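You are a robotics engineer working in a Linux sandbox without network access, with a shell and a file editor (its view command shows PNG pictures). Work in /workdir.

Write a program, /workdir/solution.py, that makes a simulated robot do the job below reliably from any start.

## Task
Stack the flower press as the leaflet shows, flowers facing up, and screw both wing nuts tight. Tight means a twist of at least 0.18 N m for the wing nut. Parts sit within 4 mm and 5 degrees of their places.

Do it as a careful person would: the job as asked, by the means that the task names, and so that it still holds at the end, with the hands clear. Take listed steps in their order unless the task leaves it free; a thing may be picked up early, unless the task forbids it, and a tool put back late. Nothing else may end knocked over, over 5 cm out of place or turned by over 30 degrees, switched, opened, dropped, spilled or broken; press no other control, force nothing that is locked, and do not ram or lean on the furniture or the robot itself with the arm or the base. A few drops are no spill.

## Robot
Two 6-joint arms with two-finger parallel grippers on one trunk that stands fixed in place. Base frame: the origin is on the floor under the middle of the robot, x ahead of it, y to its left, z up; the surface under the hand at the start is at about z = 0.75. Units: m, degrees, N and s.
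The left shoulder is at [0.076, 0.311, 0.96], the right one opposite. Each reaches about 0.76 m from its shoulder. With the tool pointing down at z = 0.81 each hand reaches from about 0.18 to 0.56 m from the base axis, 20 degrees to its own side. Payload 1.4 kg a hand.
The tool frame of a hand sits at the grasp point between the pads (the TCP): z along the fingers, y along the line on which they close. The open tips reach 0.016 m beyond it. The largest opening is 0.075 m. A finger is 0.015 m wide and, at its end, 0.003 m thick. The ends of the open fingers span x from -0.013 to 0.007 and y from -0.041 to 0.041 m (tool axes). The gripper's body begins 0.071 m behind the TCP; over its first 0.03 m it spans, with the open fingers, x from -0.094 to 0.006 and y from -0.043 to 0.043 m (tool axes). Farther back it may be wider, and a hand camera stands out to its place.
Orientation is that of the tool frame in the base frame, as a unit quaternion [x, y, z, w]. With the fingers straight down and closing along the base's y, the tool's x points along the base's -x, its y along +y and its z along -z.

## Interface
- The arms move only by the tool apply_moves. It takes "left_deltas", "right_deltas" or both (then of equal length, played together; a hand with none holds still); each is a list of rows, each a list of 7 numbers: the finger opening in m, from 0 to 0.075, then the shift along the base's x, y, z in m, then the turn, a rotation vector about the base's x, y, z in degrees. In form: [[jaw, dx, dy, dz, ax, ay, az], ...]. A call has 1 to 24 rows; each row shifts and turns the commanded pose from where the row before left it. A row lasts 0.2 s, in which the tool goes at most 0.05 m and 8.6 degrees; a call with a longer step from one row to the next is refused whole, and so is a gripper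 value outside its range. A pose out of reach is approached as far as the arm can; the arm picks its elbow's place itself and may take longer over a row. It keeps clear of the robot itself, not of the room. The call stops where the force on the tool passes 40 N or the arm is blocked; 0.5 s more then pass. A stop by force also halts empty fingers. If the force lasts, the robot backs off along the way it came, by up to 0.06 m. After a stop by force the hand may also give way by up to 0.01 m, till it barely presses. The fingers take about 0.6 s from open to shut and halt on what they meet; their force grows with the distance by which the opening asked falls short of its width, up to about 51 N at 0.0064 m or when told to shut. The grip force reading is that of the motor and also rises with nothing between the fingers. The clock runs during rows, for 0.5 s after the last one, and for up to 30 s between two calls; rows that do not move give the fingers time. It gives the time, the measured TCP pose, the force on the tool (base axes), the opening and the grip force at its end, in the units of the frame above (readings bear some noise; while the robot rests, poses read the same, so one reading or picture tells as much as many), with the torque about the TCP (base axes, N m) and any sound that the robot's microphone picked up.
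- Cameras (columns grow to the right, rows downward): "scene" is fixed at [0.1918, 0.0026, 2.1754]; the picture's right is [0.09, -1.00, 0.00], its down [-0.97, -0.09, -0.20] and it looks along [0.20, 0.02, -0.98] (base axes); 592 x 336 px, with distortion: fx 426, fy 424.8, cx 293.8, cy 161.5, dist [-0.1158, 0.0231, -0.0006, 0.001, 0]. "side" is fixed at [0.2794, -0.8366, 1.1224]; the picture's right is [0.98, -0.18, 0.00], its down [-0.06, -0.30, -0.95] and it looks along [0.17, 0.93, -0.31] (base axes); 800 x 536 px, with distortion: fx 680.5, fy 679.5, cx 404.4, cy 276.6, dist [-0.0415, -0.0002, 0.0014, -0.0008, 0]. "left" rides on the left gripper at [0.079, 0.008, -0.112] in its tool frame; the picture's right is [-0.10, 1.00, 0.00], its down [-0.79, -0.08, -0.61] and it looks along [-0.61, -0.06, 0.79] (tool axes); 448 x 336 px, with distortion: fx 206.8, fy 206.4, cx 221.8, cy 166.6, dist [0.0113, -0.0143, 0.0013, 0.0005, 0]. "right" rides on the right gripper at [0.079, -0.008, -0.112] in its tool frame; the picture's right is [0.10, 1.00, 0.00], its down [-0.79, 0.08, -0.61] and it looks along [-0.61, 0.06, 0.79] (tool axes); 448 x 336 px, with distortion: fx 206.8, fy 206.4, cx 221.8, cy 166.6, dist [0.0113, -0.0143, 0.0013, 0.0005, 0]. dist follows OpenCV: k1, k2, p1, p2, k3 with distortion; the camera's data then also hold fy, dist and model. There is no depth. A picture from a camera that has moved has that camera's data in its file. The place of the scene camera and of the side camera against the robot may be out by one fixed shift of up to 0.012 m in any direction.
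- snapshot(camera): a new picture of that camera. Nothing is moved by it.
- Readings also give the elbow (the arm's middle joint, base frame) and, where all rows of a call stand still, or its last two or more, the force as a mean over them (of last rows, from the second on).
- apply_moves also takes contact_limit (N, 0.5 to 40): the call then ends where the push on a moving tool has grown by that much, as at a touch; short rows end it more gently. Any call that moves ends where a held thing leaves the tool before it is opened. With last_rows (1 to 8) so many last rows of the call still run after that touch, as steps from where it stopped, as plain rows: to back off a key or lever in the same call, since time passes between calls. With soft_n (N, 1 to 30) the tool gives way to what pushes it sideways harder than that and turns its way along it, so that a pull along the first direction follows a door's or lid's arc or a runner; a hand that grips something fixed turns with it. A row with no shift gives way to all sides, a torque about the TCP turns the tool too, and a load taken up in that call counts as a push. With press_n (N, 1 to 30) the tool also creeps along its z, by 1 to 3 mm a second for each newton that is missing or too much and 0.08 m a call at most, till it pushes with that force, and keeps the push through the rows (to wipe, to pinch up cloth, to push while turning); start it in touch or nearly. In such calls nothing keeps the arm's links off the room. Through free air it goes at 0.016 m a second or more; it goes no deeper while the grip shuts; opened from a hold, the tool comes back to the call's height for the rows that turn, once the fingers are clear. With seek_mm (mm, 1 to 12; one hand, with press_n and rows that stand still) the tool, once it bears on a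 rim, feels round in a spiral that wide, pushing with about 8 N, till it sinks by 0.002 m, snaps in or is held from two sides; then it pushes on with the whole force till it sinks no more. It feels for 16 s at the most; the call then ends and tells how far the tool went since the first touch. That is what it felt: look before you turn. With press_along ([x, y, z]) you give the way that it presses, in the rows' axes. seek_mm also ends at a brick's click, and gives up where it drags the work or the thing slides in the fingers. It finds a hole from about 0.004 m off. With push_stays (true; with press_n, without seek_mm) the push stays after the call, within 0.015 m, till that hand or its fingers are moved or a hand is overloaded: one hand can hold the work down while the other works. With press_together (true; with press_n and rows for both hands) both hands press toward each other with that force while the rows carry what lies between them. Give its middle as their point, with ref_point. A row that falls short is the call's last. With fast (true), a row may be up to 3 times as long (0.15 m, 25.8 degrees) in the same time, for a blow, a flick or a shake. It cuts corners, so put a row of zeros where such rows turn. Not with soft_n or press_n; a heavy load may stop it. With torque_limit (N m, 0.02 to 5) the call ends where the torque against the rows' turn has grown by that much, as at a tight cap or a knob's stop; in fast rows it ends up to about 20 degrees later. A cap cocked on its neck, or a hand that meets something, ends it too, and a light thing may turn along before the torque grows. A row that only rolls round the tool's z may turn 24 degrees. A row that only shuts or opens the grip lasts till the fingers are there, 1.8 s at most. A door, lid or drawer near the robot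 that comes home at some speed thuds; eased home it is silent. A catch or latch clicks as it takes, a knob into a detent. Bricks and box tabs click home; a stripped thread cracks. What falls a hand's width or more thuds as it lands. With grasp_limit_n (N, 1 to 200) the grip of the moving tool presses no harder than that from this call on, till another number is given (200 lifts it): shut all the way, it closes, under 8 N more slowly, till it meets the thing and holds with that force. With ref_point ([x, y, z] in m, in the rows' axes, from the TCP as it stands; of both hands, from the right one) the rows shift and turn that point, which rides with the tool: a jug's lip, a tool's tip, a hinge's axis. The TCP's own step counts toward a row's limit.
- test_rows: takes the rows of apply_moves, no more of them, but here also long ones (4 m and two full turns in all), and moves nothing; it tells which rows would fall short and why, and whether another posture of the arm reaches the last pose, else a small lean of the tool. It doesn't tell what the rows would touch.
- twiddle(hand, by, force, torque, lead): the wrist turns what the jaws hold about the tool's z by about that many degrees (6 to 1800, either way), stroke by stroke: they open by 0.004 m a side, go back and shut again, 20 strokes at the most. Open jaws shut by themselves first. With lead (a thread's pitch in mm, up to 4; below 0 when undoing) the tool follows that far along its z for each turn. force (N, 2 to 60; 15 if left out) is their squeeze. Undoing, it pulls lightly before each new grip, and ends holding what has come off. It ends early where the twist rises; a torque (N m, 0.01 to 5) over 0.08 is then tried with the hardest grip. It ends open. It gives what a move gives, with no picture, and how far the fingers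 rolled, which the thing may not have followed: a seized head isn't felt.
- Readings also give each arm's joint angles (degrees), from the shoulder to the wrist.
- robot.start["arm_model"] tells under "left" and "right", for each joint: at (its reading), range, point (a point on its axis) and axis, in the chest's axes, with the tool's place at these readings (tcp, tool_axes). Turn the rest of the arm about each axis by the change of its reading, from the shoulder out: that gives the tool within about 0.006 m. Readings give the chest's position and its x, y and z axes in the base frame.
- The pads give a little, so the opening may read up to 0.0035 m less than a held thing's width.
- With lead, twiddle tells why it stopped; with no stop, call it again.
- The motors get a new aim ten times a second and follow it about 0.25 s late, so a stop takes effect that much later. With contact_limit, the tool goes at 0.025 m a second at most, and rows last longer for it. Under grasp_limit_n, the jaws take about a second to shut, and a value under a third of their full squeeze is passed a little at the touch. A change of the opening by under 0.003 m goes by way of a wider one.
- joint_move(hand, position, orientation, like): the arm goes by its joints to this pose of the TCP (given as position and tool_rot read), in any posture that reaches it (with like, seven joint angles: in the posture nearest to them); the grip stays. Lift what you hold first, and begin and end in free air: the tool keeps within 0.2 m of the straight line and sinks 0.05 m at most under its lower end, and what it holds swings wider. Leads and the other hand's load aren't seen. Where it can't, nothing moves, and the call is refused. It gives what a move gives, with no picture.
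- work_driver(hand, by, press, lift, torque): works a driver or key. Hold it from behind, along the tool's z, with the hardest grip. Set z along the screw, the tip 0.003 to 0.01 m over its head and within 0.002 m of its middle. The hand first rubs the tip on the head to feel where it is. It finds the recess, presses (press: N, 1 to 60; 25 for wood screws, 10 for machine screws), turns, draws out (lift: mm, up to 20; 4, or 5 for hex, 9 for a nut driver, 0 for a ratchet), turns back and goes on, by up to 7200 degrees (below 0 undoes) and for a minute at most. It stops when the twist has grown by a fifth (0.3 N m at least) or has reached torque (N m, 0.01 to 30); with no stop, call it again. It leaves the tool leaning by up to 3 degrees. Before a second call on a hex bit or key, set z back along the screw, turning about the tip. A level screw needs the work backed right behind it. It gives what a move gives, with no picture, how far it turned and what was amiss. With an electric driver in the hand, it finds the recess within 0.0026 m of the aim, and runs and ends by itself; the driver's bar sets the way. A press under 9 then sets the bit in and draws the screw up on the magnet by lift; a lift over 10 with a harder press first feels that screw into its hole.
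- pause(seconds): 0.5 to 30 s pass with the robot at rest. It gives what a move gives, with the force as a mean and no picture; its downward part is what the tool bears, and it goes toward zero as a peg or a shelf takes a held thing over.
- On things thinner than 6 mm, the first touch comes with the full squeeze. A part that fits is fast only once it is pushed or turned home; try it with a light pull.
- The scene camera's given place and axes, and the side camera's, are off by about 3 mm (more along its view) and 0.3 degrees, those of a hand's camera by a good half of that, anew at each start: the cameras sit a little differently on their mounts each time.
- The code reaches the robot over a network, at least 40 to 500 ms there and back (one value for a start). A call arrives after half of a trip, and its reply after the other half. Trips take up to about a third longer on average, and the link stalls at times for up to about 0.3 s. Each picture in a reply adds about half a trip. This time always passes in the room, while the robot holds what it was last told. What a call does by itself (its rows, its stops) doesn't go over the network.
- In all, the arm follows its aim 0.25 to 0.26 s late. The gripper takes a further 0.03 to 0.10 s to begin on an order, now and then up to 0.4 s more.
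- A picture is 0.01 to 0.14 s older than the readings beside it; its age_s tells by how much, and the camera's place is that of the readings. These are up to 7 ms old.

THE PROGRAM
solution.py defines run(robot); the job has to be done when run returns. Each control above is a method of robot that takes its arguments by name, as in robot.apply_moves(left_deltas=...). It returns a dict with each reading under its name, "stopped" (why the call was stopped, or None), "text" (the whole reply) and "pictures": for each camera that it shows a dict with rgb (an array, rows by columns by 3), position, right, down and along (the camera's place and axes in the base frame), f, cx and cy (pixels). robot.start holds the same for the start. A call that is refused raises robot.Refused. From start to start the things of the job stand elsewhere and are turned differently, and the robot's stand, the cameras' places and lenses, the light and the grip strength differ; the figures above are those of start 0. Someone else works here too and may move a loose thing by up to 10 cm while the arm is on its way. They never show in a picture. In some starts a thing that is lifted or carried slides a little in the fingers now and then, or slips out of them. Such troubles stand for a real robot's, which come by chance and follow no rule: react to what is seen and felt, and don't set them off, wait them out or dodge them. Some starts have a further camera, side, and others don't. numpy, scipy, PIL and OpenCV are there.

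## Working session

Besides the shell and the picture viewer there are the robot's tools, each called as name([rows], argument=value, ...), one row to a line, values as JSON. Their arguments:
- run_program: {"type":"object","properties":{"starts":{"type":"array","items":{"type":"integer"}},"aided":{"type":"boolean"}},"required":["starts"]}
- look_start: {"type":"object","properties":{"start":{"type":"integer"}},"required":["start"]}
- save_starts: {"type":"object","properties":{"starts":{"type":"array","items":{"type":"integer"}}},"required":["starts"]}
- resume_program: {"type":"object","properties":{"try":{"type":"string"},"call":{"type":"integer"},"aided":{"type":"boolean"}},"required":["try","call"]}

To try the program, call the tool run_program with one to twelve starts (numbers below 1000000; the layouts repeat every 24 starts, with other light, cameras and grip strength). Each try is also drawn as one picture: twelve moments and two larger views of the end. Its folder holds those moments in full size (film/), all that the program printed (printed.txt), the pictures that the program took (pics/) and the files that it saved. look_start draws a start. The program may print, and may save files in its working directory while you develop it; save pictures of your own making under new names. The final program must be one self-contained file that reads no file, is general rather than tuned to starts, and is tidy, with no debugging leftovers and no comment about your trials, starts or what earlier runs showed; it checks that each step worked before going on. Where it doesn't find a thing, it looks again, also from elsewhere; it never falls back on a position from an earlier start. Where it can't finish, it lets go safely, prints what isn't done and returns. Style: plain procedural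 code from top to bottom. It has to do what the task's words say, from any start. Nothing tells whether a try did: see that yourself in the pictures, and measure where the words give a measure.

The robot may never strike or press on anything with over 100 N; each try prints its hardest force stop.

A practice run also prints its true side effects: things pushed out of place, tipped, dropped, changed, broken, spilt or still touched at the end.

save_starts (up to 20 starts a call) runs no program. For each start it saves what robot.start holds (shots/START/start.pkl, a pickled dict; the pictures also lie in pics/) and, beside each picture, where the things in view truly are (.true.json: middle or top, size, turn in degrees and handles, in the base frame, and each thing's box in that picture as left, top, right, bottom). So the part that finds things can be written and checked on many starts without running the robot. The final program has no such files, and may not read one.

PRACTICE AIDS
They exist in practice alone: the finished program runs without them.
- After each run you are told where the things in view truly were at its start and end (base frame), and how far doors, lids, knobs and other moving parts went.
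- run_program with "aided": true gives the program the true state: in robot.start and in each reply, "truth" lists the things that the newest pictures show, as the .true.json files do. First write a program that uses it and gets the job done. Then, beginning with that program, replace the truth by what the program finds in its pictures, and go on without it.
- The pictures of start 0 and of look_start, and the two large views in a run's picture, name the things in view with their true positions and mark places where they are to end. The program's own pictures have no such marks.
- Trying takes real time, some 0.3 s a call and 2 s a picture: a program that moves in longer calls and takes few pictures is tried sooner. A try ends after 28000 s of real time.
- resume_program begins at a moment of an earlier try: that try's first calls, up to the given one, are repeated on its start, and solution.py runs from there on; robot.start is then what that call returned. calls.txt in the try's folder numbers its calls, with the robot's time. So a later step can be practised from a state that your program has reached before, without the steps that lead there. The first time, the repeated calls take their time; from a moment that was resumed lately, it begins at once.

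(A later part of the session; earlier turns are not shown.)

```bash
cd /workdir && grep -l SOUND runs/*/say.txt; grep -E "small.*nut|pick|width|drag" runs/032_start36/say.txt | sed -n '9,30p' | cut -c1-120; echo 40; grep -B4 -A6 "held thing left" runs/032_start40/say.txt | cut -c1-150; grep -E "ring-tip" runs/032_start40/say.txt | sed -n '14,42p' | cut -c1-130
```

```text
runs/030_start2/say.txt
[563 1124s] small right nut ('0.91', [677.5, -12.5, 758.0], 102, [-1.5, -0.5, -8.5, 3.0])
[566 1133s] pick left [-1. 46.  0.]
[569 1144s] small left nut ('0.92', [680.5, -14.0, 758.0], 96, [1.5, -2.0, -8.5, -3.0])
[581 1161s] small left nut ('0.91', [680.5, -13.5, 758.0], 96, [1.5, -1.5, -8.5, -3.0])
[597 1192s] small right nut ('0.80', [690.5, -23.0, 758.0], 144, [-1.5, -1.0, -8.5, -8.0])
[600 1201s] pick right [ 0. 46.  0.]
[603 1212s] small right nut ('0.91', [688.5, -23.0, 758.0], 150, [-3.5, -1.0, -8.5, -2.0])
[618 1242s] small right nut ('0.96', [692.0, -22.0, 758.0], 150, [0.0, -0.0, -8.5, -2.0])
[621 1250s] drag nut [-73.2, -32.2]
[632 1280s] small right nut ('0.96', [691.0, -20.5, 758.0], 162, [1.0, 0.5, -8.5, -3.0])
[635 1288s] drag nut [-73.1, -32.4]
[646 1318s] small right nut None
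[651 1334s] small left nut ('0.94', [627.0, 172.0, 758.0], 48, [1.0, -1.0, -8.5, 2.0])
[654 1342s] pick left [44. 30.  0.]
[657 1352s] small left nut ('0.97', [626.0, 171.0, 758.0], 48, [0.0, -2.0, -8.5, 2.0])
[664 1361s] small left nut ('0.97', [627.0, 171.0, 758.0], 48, [1.0, -2.0, -8.5, 2.0])
[672 1373s] width 0.0118
[687 1408s] small right nut ('0.95', [364.2, -82.0, 758.0], 18, [2.2, -1.0, -8.5, -2.0])
[687 1408s] pick right [-16.   0.   0.]
[689 1412s] small right nut ('0.93', [364.7, -82.0, 758.0], 18, [2.7, -1.0, -8.5, -2.0])
[697 1423s] small right nut ('0.93', [364.7, -81.0, 758.0], 24, [2.7, 0.0, -8.5, 4.0])
[703 1432s] width 0.0127
40
[249 584s] plan right yellow r 0.630 score -1003.6 [88. 30. -0.]
[249 584s] drag yellow [-180.0, 2.6]
[262 622s] plan right yellow r 0.500 score -3.6 [85. 30. -0.]
[265 632s] look right yellow ('1.00', [0.2, 0.8, -2.4, -0.06, 0.18, 0.27])
[270 639s] STOP stopped in row 6 (right hand): the held thing left the tool; the commanded pose is now the measured one
[280 658s] plan right yellow r 0.495 score -3.6 [85. 30. -0.]
[283 669s] look right yellow ('1.00', [0.4, 0.6, -2.2, -0.0, 0.2, 0.17])
[297 697s] own [[-3.3, 85.4, 31.2], [-3.6, 85.9, 40.6]] lag [-0.7, -0.1, 1.4]
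[299 702s] own [[2.5, 0.7, 22.8], [2.1, -0.5, 34.2]] lag [-1.1, 0.8, 1.9]
[300 702s]    far [[2.9, 0.8, 22.7], [2.7, -1.0, 29.8]] [0.826, 0.84]
[302 706s] own [[0.2, -0.5, 14.6], [-0.5, 0.3, 29.1]] lag [-0.3, 1.1, 2.6]
[627 1377s]  ring-tip [0.3, -0.4, 8.0] fit 0.91 held [1.3, 0.8, 8.4] lag [3.6, 2.4, 15.6]
[629 1381s]  ring-tip [-1.0, -0.1, 8.0] fit 0.91 held [1.3, 0.8, 8.4] lag [2.7, 2.7, 15.9]
[631 1386s]  ring-tip [-1.6, -0.2, 7.8] fit 0.91 held [1.5, 0.8, 8.4] lag [1.9, 2.9, 15.8]
[633 1390s]  ring-tip [0.1, -0.8, 7.9] fit 0.91 held [1.5, 0.8, 8.4] lag [2.7, 2.3, 15.5]
[635 1395s]  ring-tip [-0.1, 1.4, 7.8] fit 0.91 held [1.3, 0.8, 8.4] lag [2.8, 2.8, 15.1]
[637 1399s]  ring-tip [0.0, 0.4, 7.9] fit 0.91 held [1.3, 0.8, 8.4] lag [3.3, 3.0, 15.9]
[639 1404s]  ring-tip [-1.0, -1.8, 7.9] fit 0.89 held [1.5, 0.8, 8.4] lag [2.6, 2.2, 15.5]
[641 1408s]  ring-tip [0.7, -1.0, 7.7] fit 0.91 held [1.3, 0.8, 8.4] lag [3.0, 2.3, 15.4]
[643 1413s]  ring-tip [-1.5, 0.8, 7.6] fit 0.90 held [1.3, 0.8, 8.4] lag [2.5, 1.9, 15.6]
[645 1417s]  ring-tip [0.2, 0.3, 7.9] fit 0.90 held [1.3, 0.8, 8.4] lag [1.6, 2.5, 15.4]
[647 1422s]  ring-tip [1.1, -0.4, 7.8] fit 0.91 held [1.3, 0.8, 8.4] lag [2.8, 2.2, 15.6]
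[649 1426s]  ring-tip [-0.9, -1.3, 7.8] fit 0.90 held [1.5, 0.8, 8.4] lag [2.7, 2.2, 15.6]
[651 1431s]  ring-tip [-0.4, 1.5, 7.7] fit 0.91 held [1.3, 0.8, 8.4] lag [2.5, 2.2, 15.1]
[653 1435s]  ring-tip [1.0, 1.2, 7.8] fit 0.91 held [1.3, 0.8, 8.4] lag [2.0, 2.4, 15.3]
[655 1440s]  ring-tip [-1.7, 0.1, 7.9] fit 0.90 held [1.3, 1.3, 8.4] lag [2.2, 2.6, 15.7]
[657 1444s]  ring-tip [1.8, -0.4, 7.9] fit 0.90 held [1.3, 0.8, 8.4] lag [3.0, 2.3, 15.8]
[659 1448s]  ring-tip [-0.9, -0.2, 7.6] fit 0.90 held [1.3, 0.8, 8.4] lag [2.0, 2.3, 15.5]
[661 1453s]  ring-tip [-0.0, -1.8, 7.9] fit 0.90 held [1.5, 0.8, 8.4] lag [2.3, 2.7, 15.4]
[700 1530s]  ring-tip [-2.1, 2.2, 38.6] fit 0.89 held [-0.4, 1.0, 8.9] lag [0.1, 3.4, 0.3]
[709 1544s]  ring-tip [2.0, 2.5, 30.0] fit 0.89 held [0.6, 1.3, 8.9] lag [1.6, 2.7, 2.0]
[711 1548s]  ring-tip [1.1, 3.5, 14.9] fit 0.90 held [0.1, 1.3, 8.9] lag [1.7, 4.0, 2.6]
[713 1553s]  ring-tip [1.6, -0.8, 8.1] fit 0.90 held [0.3, 1.0, 8.9] lag [2.7, 3.4, 13.7]
[715 1557s]  ring-tip [-0.2, -0.1, 8.1] fit 0.90 held [0.3, 1.3, 8.9] lag [2.4, 3.1, 13.4]
[717 1562s]  ring-tip [-0.6, 0.1, 8.1] fit 0.89 held [0.6, 1.3, 8.9] lag [2.1, 3.1, 13.4]
[719 1566s]  ring-tip [0.6, 0.2, 7.9] fit 0.90 held [0.3, 1.3, 8.9] lag [2.6, 3.0, 13.6]
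[721 1571s]  ring-tip [-0.6, -0.3, 8.0] fit 0.91 held [0.3, 1.3, 8.9] lag [2.0, 3.1, 13.7]
[723 1575s]  ring-tip [-0.6, 0.4, 8.1] fit 0.90 held [0.3, 1.3, 8.9] lag [2.0, 2.7, 13.7]
[725 1580s]  ring-tip [-0.4, -0.3, 8.0] fit 0.91 held [0.6, 1.3, 8.9] lag [2.1, 3.3, 13.5]
[727 1584s]  ring-tip [-0.2, 0.7, 7.9] fit 0.91 held [0.3, 1.3, 8.9] lag [1.6, 2.7, 13.7]
```

```bash
cd /workdir; wc -l src/*.py; cat src/10_core.py
```

```text
   383 src/10_core.py
   323 src/20_vision.py
    84 src/25_table.py
   109 src/27_small.py
   105 src/30_calib.py
   265 src/40_handle.py
   115 src/45_arrange.py
   184 src/50_stack.py
   218 src/60_fasten.py
   178 src/65_screw.py
    84 src/80_run.py
    39 src/95_dev.py
  2087 total
"""Stack the flower press, put on the washers and tighten the wing nuts.

Lengths are in metres and angles in degrees, unless a name says otherwise. A pose is a
4 x 4 matrix. The pose of a part is that of the middle of its top face, x along its length.
"""
import itertools

import cv2
import numpy as np
from scipy import ndimage
from scipy.spatial.transform import Rotation

SIDE = {'left': 1, 'right': -1}
PARTNER = {'left': 'right', 'right': 'left'}
TABLE = 0.75
REST_PLATE, REST_TOP, BASE_TOP = TABLE + 0.005, TABLE + 0.012, TABLE + 0.015
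BOLT_X = 0.085
BOLT_HEIGHT = 0.040
THREAD_PITCH = 0.001
TIGHT, HOLD_DOWN = 0.48, 27
GRIP_X = -0.078
HOLE_RADIUS = 0.004
RINGS = {'washer': (0.01, 0.0033, 0.002), 'nut': (0.007, 0.003, 0.008)}
WING = [(0.0055, -0.003), (0.0045, 0.001), (0.013, 0.009), (0.0165, 0.004)]
WIDTHS = {'plate': (0.05, 0.061), 'bolt': (0.0015, 0.009), 'washer': (0.015, 0.022), 'nut': (0.009, 0.016)}
BLOTTERS = ('pink', 'yellow', 'blue')
LEAFLET_ORDER = ('spacer', 'pink', 'spacer', 'yellow', 'spacer', 'blue', 'spacer', 'board')
SIZE = {'base': (0.22, 0.08, 0.015), 'board': (0.22, 0.058, 0.012), 'spacer': (0.2, 0.056, 0.003),
        **{colour: (0.2, 0.056, 0.002) for colour in BLOTTERS}}

UPPER_ARM, FOREARM, ELBOW_STRAIGHT = 0.264, 0.25224, np.radians(13.76)
WRIST_TO_TCP = np.array([0.044, 0.0, 0.1663])
JOINT_RANGE = np.radians([[-140, -84, 27, -84, -84, -114], [140, 114, 170, 84, 84, 114]])
JOINT_STIFFNESS = np.array([80, 80, 80, 10, 10, 10])
OPEN, TIP = 0.075, 0.016
# Centre and radius of balls round the hand's camera, the gripper's body and the wrist.
HAND_BALLS = np.array([(0.079, 0, -0.112, 0.025), (-0.085, 0.04, -0.085, 0.02), (-0.085, -0.04, -0.085, 0.02),
                       (0, 0.04, -0.085, 0.02), (0, -0.04, -0.085, 0.02), (-0.044, 0, -0.24, 0.08)])
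FINGER_BALLS = np.array([(x, y * side, z, 0.006) for side in (1, -1)
                         for x, y, z in ((0, 0.02, 0.012), (-0.02, 0.022, -0.008), (-0.04, 0.022, -0.028))])
# Azimuth toward the arm's own side, radius and pitch of the views that cover the table.
SWEEP = ((-42, 0.42, 0), (-30, 0.64, 25), (-5, 0.4, 0), (0, 0.63, 25), (-50, 0.27, -10), (30, 0.45, 0))

state = {}


class Trouble(Exception):
    """A step did not work out."""


# ---------------------------------------------------------------- geometry

def shift(x=0.0, y=0.0, z=0.0):
    pose = np.eye(4)
    pose[:3, 3] = x, y, z
    return pose


def spin(axis, radians):
    pose = np.eye(4)
    i, j = (axis + 1) % 3, (axis + 2) % 3
    pose[i, i] = pose[j, j] = np.cos(radians)
    pose[j, i] = np.sin(radians)
    pose[i, j] = -pose[j, i]
    return pose


def turn(degrees):
    return spin(2, np.radians(degrees))


def twist(motion):
    """The pose for a shift and a rotation vector in radians."""
    pose = shift(*motion[:3])
    pose[:3, :3] = Rotation.from_rotvec(motion[3:]).as_matrix()
    return pose


def untwist(pose):
    return np.r_[pose[:3, 3], Rotation.from_matrix(pose[:3, :3]).as_rotvec()]


def adjoint(pose):
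    rotation = pose[:3, :3]
    return np.block([[rotation, np.cross(pose[:3, 3], rotation, axisb=0, axisc=0)], [np.zeros((3, 3)), rotation]])


def spread(mm, degrees):
    """Standard deviations for a twist."""
    return np.r_[np.ones(3) * mm / 1000, np.radians(np.ones(3) * degrees)]


def inverse(pose):
    return np.linalg.inv(pose)


def apply(pose, points):
    return np.asarray(points) @ pose[:3, :3].T + pose[:3, 3]


def wrap(degrees, period=360):
    return (degrees + period / 2) % period - period / 2


def yaw_of(pose):
    return np.degrees(np.arctan2(-pose[0, 1], pose[1, 1]))


def level(pose, z):
    return shift(*pose[:2, 3], z) @ turn(yaw_of(pose))


def distance(a, b):
    """The horizontal distance between two poses."""
    return np.linalg.norm(a[:2, 3] - b[:2, 3])


def hang(heading, pitch=0.0, roll=0.0):
    """The tool pointing down, its camera behind; pitch leans the fingers ahead, roll to the left."""
    return turn(heading) @ spin(0, np.radians(roll)) @ spin(1, np.radians(180 - pitch))


def corners(part, margin=0.0):
    length, width, thickness = SIZE[part['kind']]
    x, y = length / 2 + margin, width / 2 + margin
    top = [(x, y), (-x, y), (-x, -y), (x, -y)]
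    return apply(part['at'], [(*point, z) for z in (0, -thickness) for point in top])


def depth_inside(part, points):
    """How far points lie inside the footprint of a part; below 0 outside."""
    local = apply(inverse(level(part['at'], 0)), points)[..., :2]
    beyond = np.abs(local) - np.array(SIZE[part['kind']][:2]) / 2
    return -np.linalg.norm(np.maximum(beyond, 0), axis=-1) - np.minimum(beyond.max(-1), 0)


def face_points(part, fraction=(1.0, 1.0), count=(21, 7)):
    x, y = (np.linspace(-0.5, 0.5, n) * f * s for n, f, s in zip(count, fraction, SIZE[part['kind']]))
    return apply(part['at'], [(i, j, 0) for i in x for j in y])


# ---------------------------------------------------------------- the arms' kinematics

def shoulder(hand):
    return np.array([0.06, 0.3 * SIDE[hand], 0.96])


def forward(hand, joints):
    azimuth, lift, elbow, wrist, sway, roll = joints
    return (shift(*shoulder(hand)) @ spin(2, azimuth) @ shift(x=0.02) @ spin(1, lift) @ shift(z=UPPER_ARM)
            @ spin(1, elbow - ELBOW_STRAIGHT) @ shift(z=FOREARM) @ spin(1, wrist + ELBOW_STRAIGHT)
            @ shift(z=0.074) @ spin(0, -sway) @ spin(2, -roll) @ shift(*WRIST_TO_TCP))


def backward(hand, pose):
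    """Joint angles in radians for a pose, or an array of poses; out of reach the elbow comes out straight."""
    x, y, z = np.moveaxis(pose[..., :3, 3] - pose[..., :3, :3] @ WRIST_TO_TCP - shoulder(hand), -1, 0)
    azimuth = np.arctan2(y, x)
    cos, sin = np.cos(azimuth)[..., None], np.sin(azimuth)[..., None]
    ahead, left = cos * pose[..., 0, :] + sin * pose[..., 1, :], cos * pose[..., 1, :] - sin * pose[..., 0, :]
    slope = np.arctan2(ahead[..., 2], pose[..., 2, 2]) % (2 * np.pi)
    out, up = np.hypot(x, y) - 0.02 - 0.074 * np.sin(slope), z - 0.074 * np.cos(slope)
    bend = np.arccos(np.clip((out ** 2 + up ** 2 - UPPER_ARM ** 2 - FOREARM ** 2) / (2 * UPPER_ARM * FOREARM), -1, 1))
    lift = np.arctan2(out, up) - np.arctan2(FOREARM * np.sin(bend), UPPER_ARM + FOREARM * np.cos(bend))
    elbow = bend + ELBOW_STRAIGHT
    return np.stack([azimuth, lift, elbow, slope - lift - elbow, np.arcsin(left[..., 2]),
                     -np.arctan2(left[..., 0], left[..., 1])], -1)


# An arm's errors: joint offsets, sag of four joints, a shift of the tool, a twist of the camera
# on its mount, and the pixels by which bright faces bloom in its pictures.
ERROR_SPREAD = np.r_[np.radians([1.5, 1.5, 2, 4, 3, 3, 1, 1, 1, 1]), [0.005] * 3, spread(2.5, 0.25), 0.4]
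MIDDLE_JOINTS = np.radians([0, 10, 100, 70, 0, 0])


def joint_errors(joints, errors):
    lift, elbow, wrist, sway, roll = joints[1:]
    hand_lever = np.sin(lift + elbow + wrist)
    fore_lever = np.sin(lift + elbow - ELBOW_STRAIGHT) - 1 + 0.4 * hand_lever
    levers = [np.sin(lift) + 0.6 * fore_lever, fore_lever, hand_lever, np.sin(sway)]
    return errors[:6] + np.r_[0, errors[6:10] * levers, 0]


def arm_shift(hand, errors):
    bent = MIDDLE_JOINTS + joint_errors(MIDDLE_JOINTS, errors)
    return shift(*(forward(hand, MIDDLE_JOINTS) - forward(hand, bent))[:3, 3] + errors[10:13])


def true_pose(hand, reading, errors=None):
    errors = state['errors'][hand] if errors is None else errors
    joints = backward(hand, reading)
    bent = forward(hand, joints + joint_errors(joints, errors))
    return arm_shift(hand, errors) @ bent @ inverse(forward(hand, joints)) @ reading


def joints_for(hand, pose):
    """What the joints read when the tool truly is at this pose."""
    errors = state['errors'][hand]
    joints = backward(hand, inverse(state['shift'][hand]) @ pose)
    return joints - joint_errors(joints - joint_errors(joints, errors), errors)


def wall_gap(poses):
    return state['wall'] - (poses[..., 1, :3] @ HAND_BALLS[:, :3].T + HAND_BALLS[:, 3]).max(-1) - poses[..., 1, 3]


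def ease(hand, poses):
    """By how many degrees the joints stay inside their working range; below 0 a pose is out of reach."""
    joints = np.degrees(backward(hand, inverse(state['shift'][hand]) @ poses))
    margin = np.minimum(joints - [-100, -50, 34, -80, -78, -110], [100, 110, 160, 80, 78, 110] - joints).min(-1)
    return np.minimum(margin, 1000 * wall_gap(poses))


def azimuth_of(hand, pose):
    x, y = pose[:2, 3] - shoulder(hand)[:2]
    return np.degrees(np.arctan2(y, x))


def radius_of(hand, pose):
    return np.linalg.norm(pose[:2, 3] - shoulder(hand)[:2])


# ---------------------------------------------------------------- moving

def reading_of(hand):
    pose = shift(*state['reply'][hand + '_position'])
    pose[:3, :3] = Rotation.from_quat(state['reply'][hand + '_tool_rot']).as_matrix()
    return pose


def tool_at(hand):
    return true_pose(hand, reading_of(hand))


def aim_of(hand):
    return true_pose(hand, state['command'][hand])


def width_of(hand):
    return state['reply'][hand + '_width']


def follow(hand, poses, **options):
    """Play true tool poses, one a row. Returns why the robot stopped early, or None."""
    commands = [state['command'][hand]] + [forward(hand, np.clip(joints_for(hand, pose), *JOINT_RANGE)) for pose in poses]
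    rows = []
    for old, new in zip(commands, commands[1:]):
        step = np.r_[new[:3, 3] - old[:3, 3], np.degrees(untwist(new @ inverse(old))[3:])]
        count = int(max(np.linalg.norm(step[:3]) / 0.048, np.linalg.norm(step[3:]) / 8.4)) + 1
        rows += [[state['jaw'][hand], *(step / count).tolist()]] * count
    state['command'][hand] = commands[-1]
    for first in range(0, len(rows), 24):
        state['reply'] = state['robot'].apply_moves(**{hand + '_deltas': rows[first:first + 24]}, **options)
        if state['reply']['stopped']:
            state['command'][hand] = reading_of(hand)
            break
    return state['reply']['stopped']


def to_polar(hand, pose):
    centre = apply(pose, -WRIST_TO_TCP) - shoulder(hand)
    azimuth, heading = np.degrees(np.arctan2(centre[1], centre[0])), yaw_of(pose)
    local = turn(-heading) @ pose
    pitch, roll = np.arctan2(local[0, 2], -local[0, 0]), np.arcsin(local[2, 1])
    return np.array([azimuth, np.hypot(*centre[:2]), pose[2, 3], wrap(heading - azimuth), *np.degrees([pitch, roll])])


def from_polar(hand, polar):
    azimuth, radius, z, heading, pitch, roll = polar
    pose = hang(azimuth + heading, pitch, roll)
    pose[:3, 3] = shoulder(hand) + turn(azimuth)[:3, 0] * radius + pose[:3, :3] @ WRIST_TO_TCP
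    pose[2, 3] = z
    return pose


def eased(count):
    t = np.arange(1, count + 1) / count
    return t ** 3 * (10 - 15 * t + 6 * t * t)


def path(hand, start, goal, speed=0.2, least=3):
    """A smooth way that swings the wrist round the shoulder, so that it stays in reach."""
    a, b = to_polar(hand, start), to_polar(hand, goal)
    swing = np.linalg.norm((b - a)[3:] + [b[0] - a[0], 0, 0])
    seconds = max(np.linalg.norm((goal - start)[:3, 3]) / speed, swing / (200 * speed)) * 1.9
    return [from_polar(hand, a + (b - a) * t) for t in eased(max(least, int(np.ceil(seconds / 0.2))))]


def move(hand, *goals, speed=0.2, jaw=None, settle=0):
    if jaw is not None:
        state['jaw'][hand] = jaw
    poses = [aim_of(hand)]
    for goal in goals:
        poses += path(hand, poses[-1], goal, speed)
    stopped = follow(hand, poses[1:] + poses[-1:] * settle)
    if stopped:
        raise Trouble(f'the {hand} arm was stopped: {stopped}')


def within_reach(hand, pose, margin=0):
    """The pose, drawn in toward the shoulder as far as the elbow needs."""
    polar = to_polar(hand, pose)
    while polar[1] > 0.25 and np.degrees(joints_for(hand, from_polar(hand, polar))[2]) < 30 + margin:
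        polar[1] -= 0.002
    return from_polar(hand, polar)


def raised(hand, pose, by):
    return within_reach(hand, shift(z=by) @ pose)


def resume_command(hand):
    """In free air: if the robot has cut rows short and so lost step with the command, give it that pose outright."""
    command = state['command'][hand]
    astray = untwist(inverse(shift(*command[:3, 3])) @ reading_of(hand) @ inverse(command) @ shift(*command[:3, 3]))
    if np.any(np.abs(astray) > spread([10, 10, 18], 4)):
        state['reply'] = state['robot'].joint_move(
            hand=hand, position=command[:3, 3].tolist(), orientation=Rotation.from_matrix(command[:3, :3]).as_quat().tolist(),
            like=state['reply'][hand + '_joint angles'])
        if state['reply']['stopped']:
            state['command'][hand] = reading_of(hand)


def travel(hand, goal, height=0.86, speed=0.2, jaw=None, settle=2):
    """Go up, across and down."""
    stops = [raised(hand, pose, height - pose[2, 3]) for pose in (aim_of(hand), goal) if pose[2, 3] < height - 0.005]
    move(hand, *stops, goal, speed=speed, jaw=jaw, settle=settle)
    resume_command(hand)


def nudge(pose, goal, actual, gain=1.0):
    """Correct a pose by the way from actual to goal."""
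    moved = twist(np.r_[0, 0, 0, gain * untwist(goal @ inverse(actual))[3:]]) @ pose
    moved[:3, 3] = pose[:3, 3] + gain * (goal - actual)[:3, 3]
    return moved


def steer(hand, goal, speed=0.1, gain=1.0):
    """Move the command by the way that the tool still has to go."""
    move(hand, nudge(aim_of(hand), goal, tool_at(hand), gain), speed=speed, settle=1)


def trim(hand, goal, tolerance=0.0015):
    """Work off what the soft joints leave of a move, unless the tool has come to bear on something."""
    for _ in range(4):
        error = untwist(inverse(goal) @ tool_at(hand))
        there = np.linalg.norm(error[:3]) < tolerance and np.linalg.norm(error[3:]) < np.radians(0.8)
        if there or (tool_at(hand) - aim_of(hand))[2, 3] > 0.013:
            break
        steer(hand, goal, gain=0.8)


def bearing_down(hand, pose, force):
    """The aim at which the soft joints press the fingertips straight down, while the tool is held at a pose."""
    joints = joints_for(hand, pose)
    heights = [apply(forward(hand, joints + step), (0, 0, TIP))[2] for step in np.eye(7, 6) * 1e-5]
    levers = (np.array(heights[:6]) - heights[6]) / 1e-5
    return true_pose(hand, forward(hand, joints - force * levers / JOINT_STIFFNESS))


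def set_jaw(hand, opening, **options):
    state['jaw'][hand] = opening
    follow(hand, [aim_of(hand)], **options)
    return width_of(hand)


def park(hand):
    """Swing an arm out of the scene camera's view, keeping off the wall."""
    poses = [from_polar(hand, (azimuth * SIDE[hand], 0.24, 0.99, -20 * SIDE[hand], 0, 0)) for azimuth in (50, 40, 30, 20)]
    goal = next((pose for pose in poses if wall_gap(pose) > 0.015), poses[-1])
    if np.linalg.norm((goal - aim_of(hand))[:3, 3]) > 0.03:
        travel(hand, goal, settle=1)


def begin(robot):
    state.update(robot=robot, reply=robot.start, scene_twist=np.zeros(6), wall=0.5, stack=[], held=None,
                 loose={'washer': [], 'nut': []}, nuts={}, retry=0, excess={hand: 0.0 for hand in SIDE},
                 errors={hand: np.zeros(len(ERROR_SPREAD)) for hand in SIDE},
                 shift={hand: np.eye(4) for hand in SIDE}, jaw={hand: OPEN for hand in SIDE})
    state['command'] = {hand: reading_of(hand) for hand in SIDE}
    state['mount'] = {hand: inverse(reading_of(hand)) @ given_pose(robot.start['pictures'][hand]) for hand in SIDE}
```

```bash
cd /workdir; cat src/40_handle.py src/45_arrange.py
```

```text
# ---------------------------------------------------------------- handling flat parts

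def survey():
    """With both arms out of the way, look over the whole table."""
    for hand in SIDE:
        park(hand)
    view = take_view('scene')
    return view, find_parts(view)


def sweep_views(stand_off):
    """Views from the hands' cameras that cover the table, each taken when it is asked for."""
    for spots, hand in itertools.product((SWEEP[:4], SWEEP[4:]), SIDE):
        for azimuth, radius, pitch in spots:
            park(PARTNER[hand])
            point = shoulder(hand) * [1, 1, 0] + turn(azimuth * SIDE[hand])[:3, 0] * radius + [0, 0, TABLE]
            travel(hand, viewpoint(hand, point, 0, pitch, stand_off), height=0.88, jaw=OPEN)
            yield take_view(hand)


def view_of(pose, stand_off):
    """A view of a place from the nearer hand, from another side at each retry."""
    hand = min(SIDE, key=lambda hand: radius_of(hand, pose))
    park(PARTNER[hand])
    pitch = 10 + 100 * max(radius_of(hand, pose) - 0.5, 0)
    heading = (0, 30, -30)[state['retry'] % 3]
    travel(hand, viewpoint(hand, pose[:3, 3], heading, pitch, stand_off), height=0.88, jaw=OPEN)
    return take_view(hand)


def off_the_press(parts):
    return [part for part in parts if part['kind'] != 'base' and overlap(part, base_part()) < 0.5]


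def loose_parts(kind):
    """The flat parts beside the press. If the scene camera shows none of a kind, the hands go and look for one."""
    parts = off_the_press(survey()[1])
    if any(part['kind'] == kind for part in parts):
        return parts
    for view in sweep_views(0.33):
        for hint in off_the_press(find_parts(view)):
            if not any(overlap(hint, part) > 0.5 for part in parts):
                parts += [part for part in find_parts(view_of(hint['at'], 0.26)) if overlap(part, hint) > 0.5]
            if any(part['kind'] == kind for part in parts):
                return parts
    raise Trouble(f'no {kind} is to be seen')


def stack_height():
    return sum(SIZE[kind][2] for kind in state['stack'])


def base_part():
    return {'kind': 'base', 'at': state['base']}


def clear_of_press(poses, balls=HAND_BALLS):
    """Whether balls on the hand stay off the stack, the bolts and their nuts, for an array of tool poses."""
    local = (inverse(state['base']) @ poses)[..., None, :3, :]
    x, y, z = np.moveaxis((local[..., :3] @ balls[:, :3, None])[..., 0] + local[..., 3], -1, 0)
    boxes = [(np.abs(x) - 0.11, np.abs(y) - 0.04, z + 0.006), (np.abs(x) - 0.11, np.abs(y) - 0.03, z - stack_height() + 0.006)]
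    for side in (1, -1):
        size = 0.017 if side in state['nuts'] else 0.006
        boxes.append((np.abs(x - side * BOLT_X) - size, np.abs(y) - size, z - BOLT_HEIGHT - size))
    return (np.linalg.norm(np.maximum(boxes, 0), axis=1) > balls[:, 3]).all((0, -1))


def grip_on(end, pitch, roll):
    """A tool pose in a flat part's frame: the fingers beside it, near the end that is under the camera."""
    depth = 0.0072 + 0.00012 * abs(roll) - 0.004 * abs(np.sin(np.radians(pitch)))
    return turn(end) @ shift(GRIP_X, 0, -depth) @ hang(0, pitch, roll) @ shift(z=-TIP)


def grip_choices(rolls=(0, 4, -4, 8, -8), pitches=(0, 10, -10, 20, 30)):
    """The grips on a flat part, and what speaks against each."""
    choices = list(itertools.product((0, 180), pitches, rolls))
    return (np.array([grip_on(*choice) for choice in choices]),
            np.array([0.12 * abs(pitch) + 0.8 * abs(roll) for _, pitch, roll in choices]))


def comfort(hand, poses, rise):
    """How well a hand reaches poses and the way above them: 0 at best, very low where it does not."""
    margin = np.minimum(ease(hand, poses), ease(hand, shift(z=rise) @ poses))
    return np.where(margin > 0, np.minimum(margin, 14) - 14, -1000)


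def look_at(hand, part, freedom):
    """Fit a part in a new picture of a hand's camera; None if it is not there."""
    view = take_view(hand)
    fit = refine(view, part, freedom)
    for widen in (1, 2):
        if not sound(fit):
            correction = search(view, [part], part['at'], freedom * widen)
            fit = refine(view, {**part, 'at': correction @ part['at']}, freedom)
    return fit if sound(fit, 0.65) else None


def press_at(view, base):
    """The base and its stack as one part, with those of their edges that stand out in a view."""
    if not state['stack']:
        return {'kind': 'base', 'at': base}
    layers, rows = [('base', np.eye(4)), (state['stack'][-1], state['top'])], []
    for (kind, place), (other, other_place) in itertools.permutations(layers):
        points, normals, sides = outline(kind, holes=False)
        points = apply(place, points)
        beside = without(view, corners({'kind': other, 'at': base @ other_place}), margin=1)
        keep = seen(beside, project(view, apply(base, points + 0.002 * normals)))
        rows.append((points[keep], normals[keep], sides[keep]))
    if not any(len(points) for points, _, _ in rows):
        raise Trouble('the press is not in view')
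    return {'kind': 'base', 'at': base, 'outline': tuple(np.concatenate(column) for column in zip(*rows))}


def end_support(view, base):
    """How many of the parallel edges at the press's ends show where a pose of the base puts them."""
    layers = [('base', base), ('base', base @ shift(z=-SIZE['base'][2]))]
    layers += [(kind, base @ state['top']) for kind in state['stack'][-1:]]
    support = 0
    for kind, pose in layers:
        points, normals, sides = outline(kind, holes=False)
        misses, _, visible = measure_edges(view, pose, (points[sides < 2], normals[sides < 2], sides[sides < 2]), 0, 2)
        support += (np.abs(misses) < 1.3).sum() / max(visible.sum(), 10)
    return support


def see_base(view, guess, *hidden, just_seen=False):
    """The base's pose in a hand's view, apart from what hides it.

    If it was just seen from about here, its long sides are enough: its end may lie in the hand's shadow.
    """
    view = without(view, *hidden, margin=2)
    if just_seen:
        fit = refine(view, press_at(view, guess), spread([1.5, 3, 2.5], [0.5, 0.5, 1]), (4, 2.5, 2.5, 2))
        if np.any(fit['sides'][2:4] > 0.7) and fit['fit'] > 0.4 and distance(fit['at'], guess) < 0.005:
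            return fit['at']
    for widen in (0, 1, 2):
        if widen:
            guess = search(view, [press_at(view, guess)], guess,
                           spread([6 * widen, 6 * widen, 2], [0.3, 0.3, 3 * widen])) @ guess
        fits = [refine(view, press_at(view, guess @ shift(x)), spread([4, 4, 2.5], [0.5, 0.5, 1.5]))
                for x in (0, 0.005, -0.005)]
        fit = max(fits, key=lambda fit: 2 * fit['fit'] + end_support(view, fit['at']) - 30 * distance(fit['at'], guess))
        if fit['fit'] > 0.75 - 0.07 * widen and not np.any(np.fmax(fit['sides'][0:4:2], fit['sides'][1:4:2]) < 0.5):
            return fit['at']
    raise Trouble('the base is not where it was seen')


def inspect(hand, part, grip):
    """From above the place of a grip, find just where a part lies."""
    for rise, back in ((0.07, 0.0), (0.12, 0.03)):
        hover = shift(z=rise) @ part['at'] @ grip @ shift(x=back)
        travel(hand, within_reach(hand, hover), jaw=OPEN)
        fit = look_at(hand, part, spread([5, 5, 6], [6, 4, 2]))
        if fit:
            return fit
    raise Trouble(f"the {part['kind']} is not where it was seen")


def close_on(hand, goal, opening):
    """Come down round a thing with open fingers and shut them. Gives the width of what they hold."""
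    goal = shift(z=max(TABLE - 0.001 - apply(goal, (0.004, 0, TIP))[2], 0)) @ goal
    move(hand, raised(hand, goal, 0.024), jaw=opening, speed=0.12, settle=1)
    trim(hand, raised(hand, goal, 0.019), 0.002)
    steer(hand, shift(z=0.001) @ goal)
    trim(hand, goal, 0.002)
    return set_jaw(hand, 0.0)


def grasp(hand, kind, goal, opening):
    if not WIDTHS[kind][0] < close_on(hand, goal, opening) < WIDTHS[kind][1]:
        raise Trouble(f'the fingers missed the {kind}')


def touch_down(hand, touch):
    """Feel down to a pose at which the tool must touch something, and learn from that how far it is below its camera."""
    move(hand, raised(hand, touch, 0.024), speed=0.12, settle=1)
    trim(hand, raised(hand, touch, 0.02), 0.002)
    for step in (0.014, *[0.006] * 6):
        before = tool_at(hand)[2, 3]
        move(hand, shift(z=-step) @ aim_of(hand), speed=0.06, settle=1)
        if before - tool_at(hand)[2, 3] < 0.0025:
            break
    excess = tool_at(hand)[2, 3] - touch[2, 3]
    if abs(state['excess'][hand] + excess) > 0.011:
        raise Trouble('the fingers do not touch at the height they should')
    state['excess'][hand] += excess
    errors = state['errors'][hand].copy()
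    errors[12] -= excess
    errors[13:16] += excess * camera_on(hand, touch)[2, :3]
    state['errors'][hand], state['shift'][hand] = errors, arm_shift(hand, errors)


def rise(hand, by, jaw=None):
    move(hand, raised(hand, aim_of(hand), by), speed=0.1, jaw=jaw, settle=1)


def held_fit(view):
    """Find where the flat part sits in the fingers; if it has slid, its near hole tells how far."""
    held = state['held']
    if width_of(view['camera']) < 0.045:
        raise Trouble(f"the {held['kind']} slipped out of the fingers")
    pose, freedom = view['tool'] @ held['at'], spread([1.5, 0.6, 1], [1, 1.5, 0.6])
    fit = refine(view, {'kind': held['kind'], 'at': pose}, freedom, (3, 2, 2), GRIP_X)
    if not (fit['sides'][4] > 0.6 and fit['fit'] > 0.7):
        for slide, droop in itertools.product(np.linspace(-0.015, 0.015, 11), np.radians([0, 5, 10, 16])):
            start = pose @ shift(GRIP_X) @ spin(1, droop) @ shift(slide - GRIP_X)
            other = refine(view, {**fit, 'at': start}, freedom, (3, 2), GRIP_X)
            if other['sides'][4] > 0.7 and other['fit'] > fit['fit'] + 0.1 - 0.3 * (fit['sides'][4] < 0.15):
                fit = other
    if fit['fit'] < 0.45:
        raise Trouble(f"the {held['kind']} is not seen in the fingers")
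    held['at'] = inverse(view['tool']) @ fit['at']
    return fit


def pick_up(hand, part, grip):
    """Take a flat part. In the hand, its x points away from the camera."""
    end = turn(0 if grip[0, 0] < 0 else 180)
    grasp(hand, 'plate', part['at'] @ grip, 0.07)
    state['held'] = {'kind': part['kind'], 'hand': hand, 'from': part['at'] @ end,
                     'at': inverse(tool_at(hand)) @ part['at'] @ end}
    state['held']['at'][1, 3] = (inverse(grip) @ end)[1, 3]
    rise(hand, 0.05)
    held_fit(take_view(hand))


def let_go(hand, opening=0.07):
    set_jaw(hand, opening)
    state['held'] = None
    rise(hand, 0.06)


def put_down(hand, place):
    """Lay the held part at a place."""
    goal = place @ inverse(state['held']['at'])
    travel(hand, raised(hand, goal, 0.03), speed=0.15)
    if state['held']['kind'] in RINGS:
        touch_down(hand, goal)
        move(hand, tool_at(hand), speed=0.05)
    else:
        trim(hand, raised(hand, goal, 0.02), 0.003)
        steer(hand, goal, speed=0.05)
    let_go(hand, min(width_of(hand) + 0.015, OPEN))


def drag(hand, part, way):
    """Pull a flat part along with the tips of the shut fingers, leaning as far as the reach needs."""
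    start = shift(*part['at'][:3, 3])
    leans = itertools.product((25, 35, 42, 48, 54), (80, -80))
    poses = [start @ hang(azimuth_of(hand, start) + side, 0, -np.sign(side) * lean) @ shift(z=-TIP) for lean, side in leans]
    poses = np.array([[pose, shift(*way) @ pose] for pose in poses])
    scores = (comfort(hand, poses, 0.02) - 1000 * ~clear_of_press(poses)).min(1) - 0.1 * np.arange(len(poses))
    if scores.max() < -100:
        raise Trouble(f"the {part['kind']} is out of reach")
    touch = poses[scores.argmax(), 0]
    travel(hand, raised(hand, touch, 0.03), jaw=0.0)
    trim(hand, raised(hand, touch, 0.012), 0.003)
    pressed = shift(z=-0.013) @ nudge(aim_of(hand), touch, tool_at(hand))
    move(hand, pressed, speed=0.05, settle=1)
    pressed[2, 3] = min(pressed[2, 3], touch[2, 3] - 0.010)
    follow(hand, [shift(*way * t) @ pressed for t in np.linspace(0, 1, int(np.linalg.norm(way) / 0.006) + 2)])
    for _ in range(2):
        left = (touch[:2, 3] + way - tool_at(hand)[:2, 3]) @ way / (way @ way)
        move(hand, shift(*way * max(left, 0)) @ aim_of(hand), speed=0.04, settle=1)
    move(hand, shift(z=0.05) @ tool_at(hand), speed=0.1)
# ---------------------------------------------------------------- making room to work

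def bolt_tip(base, side):
    return base @ shift(side * BOLT_X, 0, BOLT_HEIGHT)


def facing_away(hand, bases):
    """Poses of the base, turned so that the bolt at -x is on this hand's side."""
    return np.where(bases[..., 1:2, :1] * SIDE[hand] < 0, bases, bases @ turn(180))


def locate_base(hand):
    """Look at the base from above with a hand's camera."""
    travel(hand, viewpoint(hand, state['base'][:3, 3], (0, 40, -40)[state['retry'] % 3], 15, 0.23), height=0.88)
    state['base'] = level(see_base(take_view(hand), state['base']), BASE_TOP)


def work_costs(bases):
    """What speaks against each place for the base: both hands lay plates on it, and either turns each nut."""
    grips, strains = grip_choices(rolls=(0,), pitches=(0, 10, 20, 30))
    near = grips[:, 0, 3] < 0
    cost = sum((2 * strains[near] - comfort(hand, facing_away(hand, bases)[:, None] @ grips[near], 0.06)).min(1)
               for hand in SIDE) + 200 * np.maximum(np.abs(bases[:, 0, 0]) - 0.45, 0)
    for side in (1, -1):
        tips = bolt_tip(bases, side)[:, :2, 3]
        radius = np.min([np.linalg.norm(tips - (state['shift'][hand][:2, 3] + shoulder(hand)[:2]), axis=1)
                         for hand in SIDE], axis=0)
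        cost += 250 * np.maximum(radius - 0.45, 0) + 1000 * np.maximum(radius - 0.52, 0) + 500 * np.maximum(0.3 - radius, 0)
    return cost


def plan_carry(goal):
    """The best way to carry the base by a bolt: its score, the hand, the grip and the pose to reach."""
    height = stack_height() + 0.004
    options = []
    for hand, side in itertools.product(SIDE, (1, -1)):
        heading = azimuth_of(hand, bolt_tip(state['base'], side)) - yaw_of(state['base'])
        leans = list(itertools.product(range(-75, 76, 15), (0, 15, 28, 38, 45)))
        grips = np.array([shift(side * BOLT_X, 0, height + 0.0004 * max(pitch - 30, 0)) @ hang(heading + sway, pitch)
                          @ shift(z=-TIP) for sway, pitch in leans])
        first = comfort(hand, state['base'] @ grips, 0.03) - [0.1 * pitch + 0.01 * abs(sway) for sway, pitch in leans]
        for end in (goal, goal @ turn(180)):
            scores = first + comfort(hand, end @ grips, 0.05) - 0.06 * abs(wrap(yaw_of(end) - yaw_of(state['base'])))
            options.append((scores.max(), hand, grips[scores.argmax()], end))
    return max(options, key=lambda option: option[0])


def choose_work_place(bare):
    """The place for the base that suits the work best, and what speaks against it."""
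    places, gaps = free_places('base', bare, 0.011)
    middle = (places[:, 0, 3] < 0.6) & (np.abs(places[:, 1, 3]) < 0.25)
    places, gaps = places[middle], gaps[middle]
    turned = np.abs(wrap(np.degrees(np.arctan2(places[:, 1, 0], places[:, 0, 0])) - yaw_of(state['base']), 180))
    costs = (work_costs(places) + 300 * np.maximum(0.03 - gaps, 0) + 0.03 * turned
             + 15 * np.linalg.norm(places[:, :2, 3] - state['base'][:2, 3], axis=1))
    for index in np.argsort(costs)[:200:5]:
        if plan_carry(places[index])[0] > -100:
            return places[index], costs[index]
    raise Trouble('there is no place for the base that both hands reach')


def carry_base(goal):
    """Lift the base by one of its bolts, over whatever stands in the way, and set it down at a goal."""
    _, hand, grip, end = plan_carry(goal)
    travel(hand, raised(hand, state['base'] @ grip, 0.075), height=0.88, jaw=OPEN)
    state['base'] = level(see_base(take_view(hand), state['base']), BASE_TOP)
    grasp(hand, 'bolt', state['base'] @ grip, 0.04)
    grip = inverse(state['base']) @ tool_at(hand)
    state['held'] = {'kind': 'base', 'hand': hand}
    rise(hand, 0.06)
    move(hand, raised(hand, end @ grip, 0.06), speed=0.08, settle=2)
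    for height in (0.025, 0.018, 0.0):
        steer(hand, shift(z=height) @ end @ grip, speed=0.04)
    trim(hand, end @ grip, 0.003)
    state['base'] = level(tool_at(hand) @ inverse(grip), BASE_TOP)
    move(hand, shift(z=-0.002) @ tool_at(hand), speed=0.05)
    let_go(hand, 0.04)
    locate_base(hand)


def pull_closer(hand, part, others):
    """Drag a part across its length toward the arm, as far as it is needed and the way is free."""
    across = part['at'][:2, 1] * np.sign(part['at'][:2, 1] @ (shoulder(hand)[:2] - part['at'][:2, 3]))
    way = 0.0
    while way < 0.3:
        moved = {**part, 'at': shift(*across * (way + 0.005)) @ part['at']}
        if radius_of(hand, moved['at']) < 0.44 or any(overlap(moved, other, 0.022) > 0 for other in others):
            break
        way += 0.005
    if way > 0.01:
        drag(hand, part, across * way)
    return way > 0.01


def clear_board(board, bare):
    """Take the board off the blotters and lay it on the bare table."""
    hand = 'right' if board['at'][1, 3] < 0.1 else 'left'
    travel(hand, viewpoint(hand, board['at'][:3, 3], 0, 20, 0.22), jaw=OPEN)
    board = look_at(hand, board, spread([6, 6, 8], [8, 5, 2])) or board
    places, gaps = free_places('board', bare, 0.016)
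    costs = 300 * np.maximum(0.035 - gaps, 0) + 20 * np.abs(places[:, 1, 3] + 0.45)
    order = np.argsort(costs)[:1500]
    places, costs = np.r_[places[order], places[order] @ turn(180)], np.tile(costs[order], 2)
    grips, strains = grip_choices(rolls=(0, 5, -5, 10, -10))
    first = comfort(hand, board['at'] @ grips, 0.02) - strains + 100 * ((board['at'] @ grips)[:, 2, 3] - TABLE)
    first -= 1000 * ~clear_of_press(board['at'] @ grips)
    if first.max() < -100:
        drag(hand, board, 0.06 * (shoulder(hand)[:2] - board['at'][:2, 3]) / radius_of(hand, board['at']))
        return
    scores = first + comfort(hand, places[:, None] @ grips, 0.03) - costs[:, None]
    place, grip = np.unravel_index(scores.argmax(), scores.shape)
    if scores.max() < -100:
        raise Trouble('there is no free place for the board')
    pick_up(hand, inspect(hand, board, grips[grip]), grips[grip])
    put_down(hand, places[place] @ turn(0 if grips[grip][0, 0] < 0 else 180))
```

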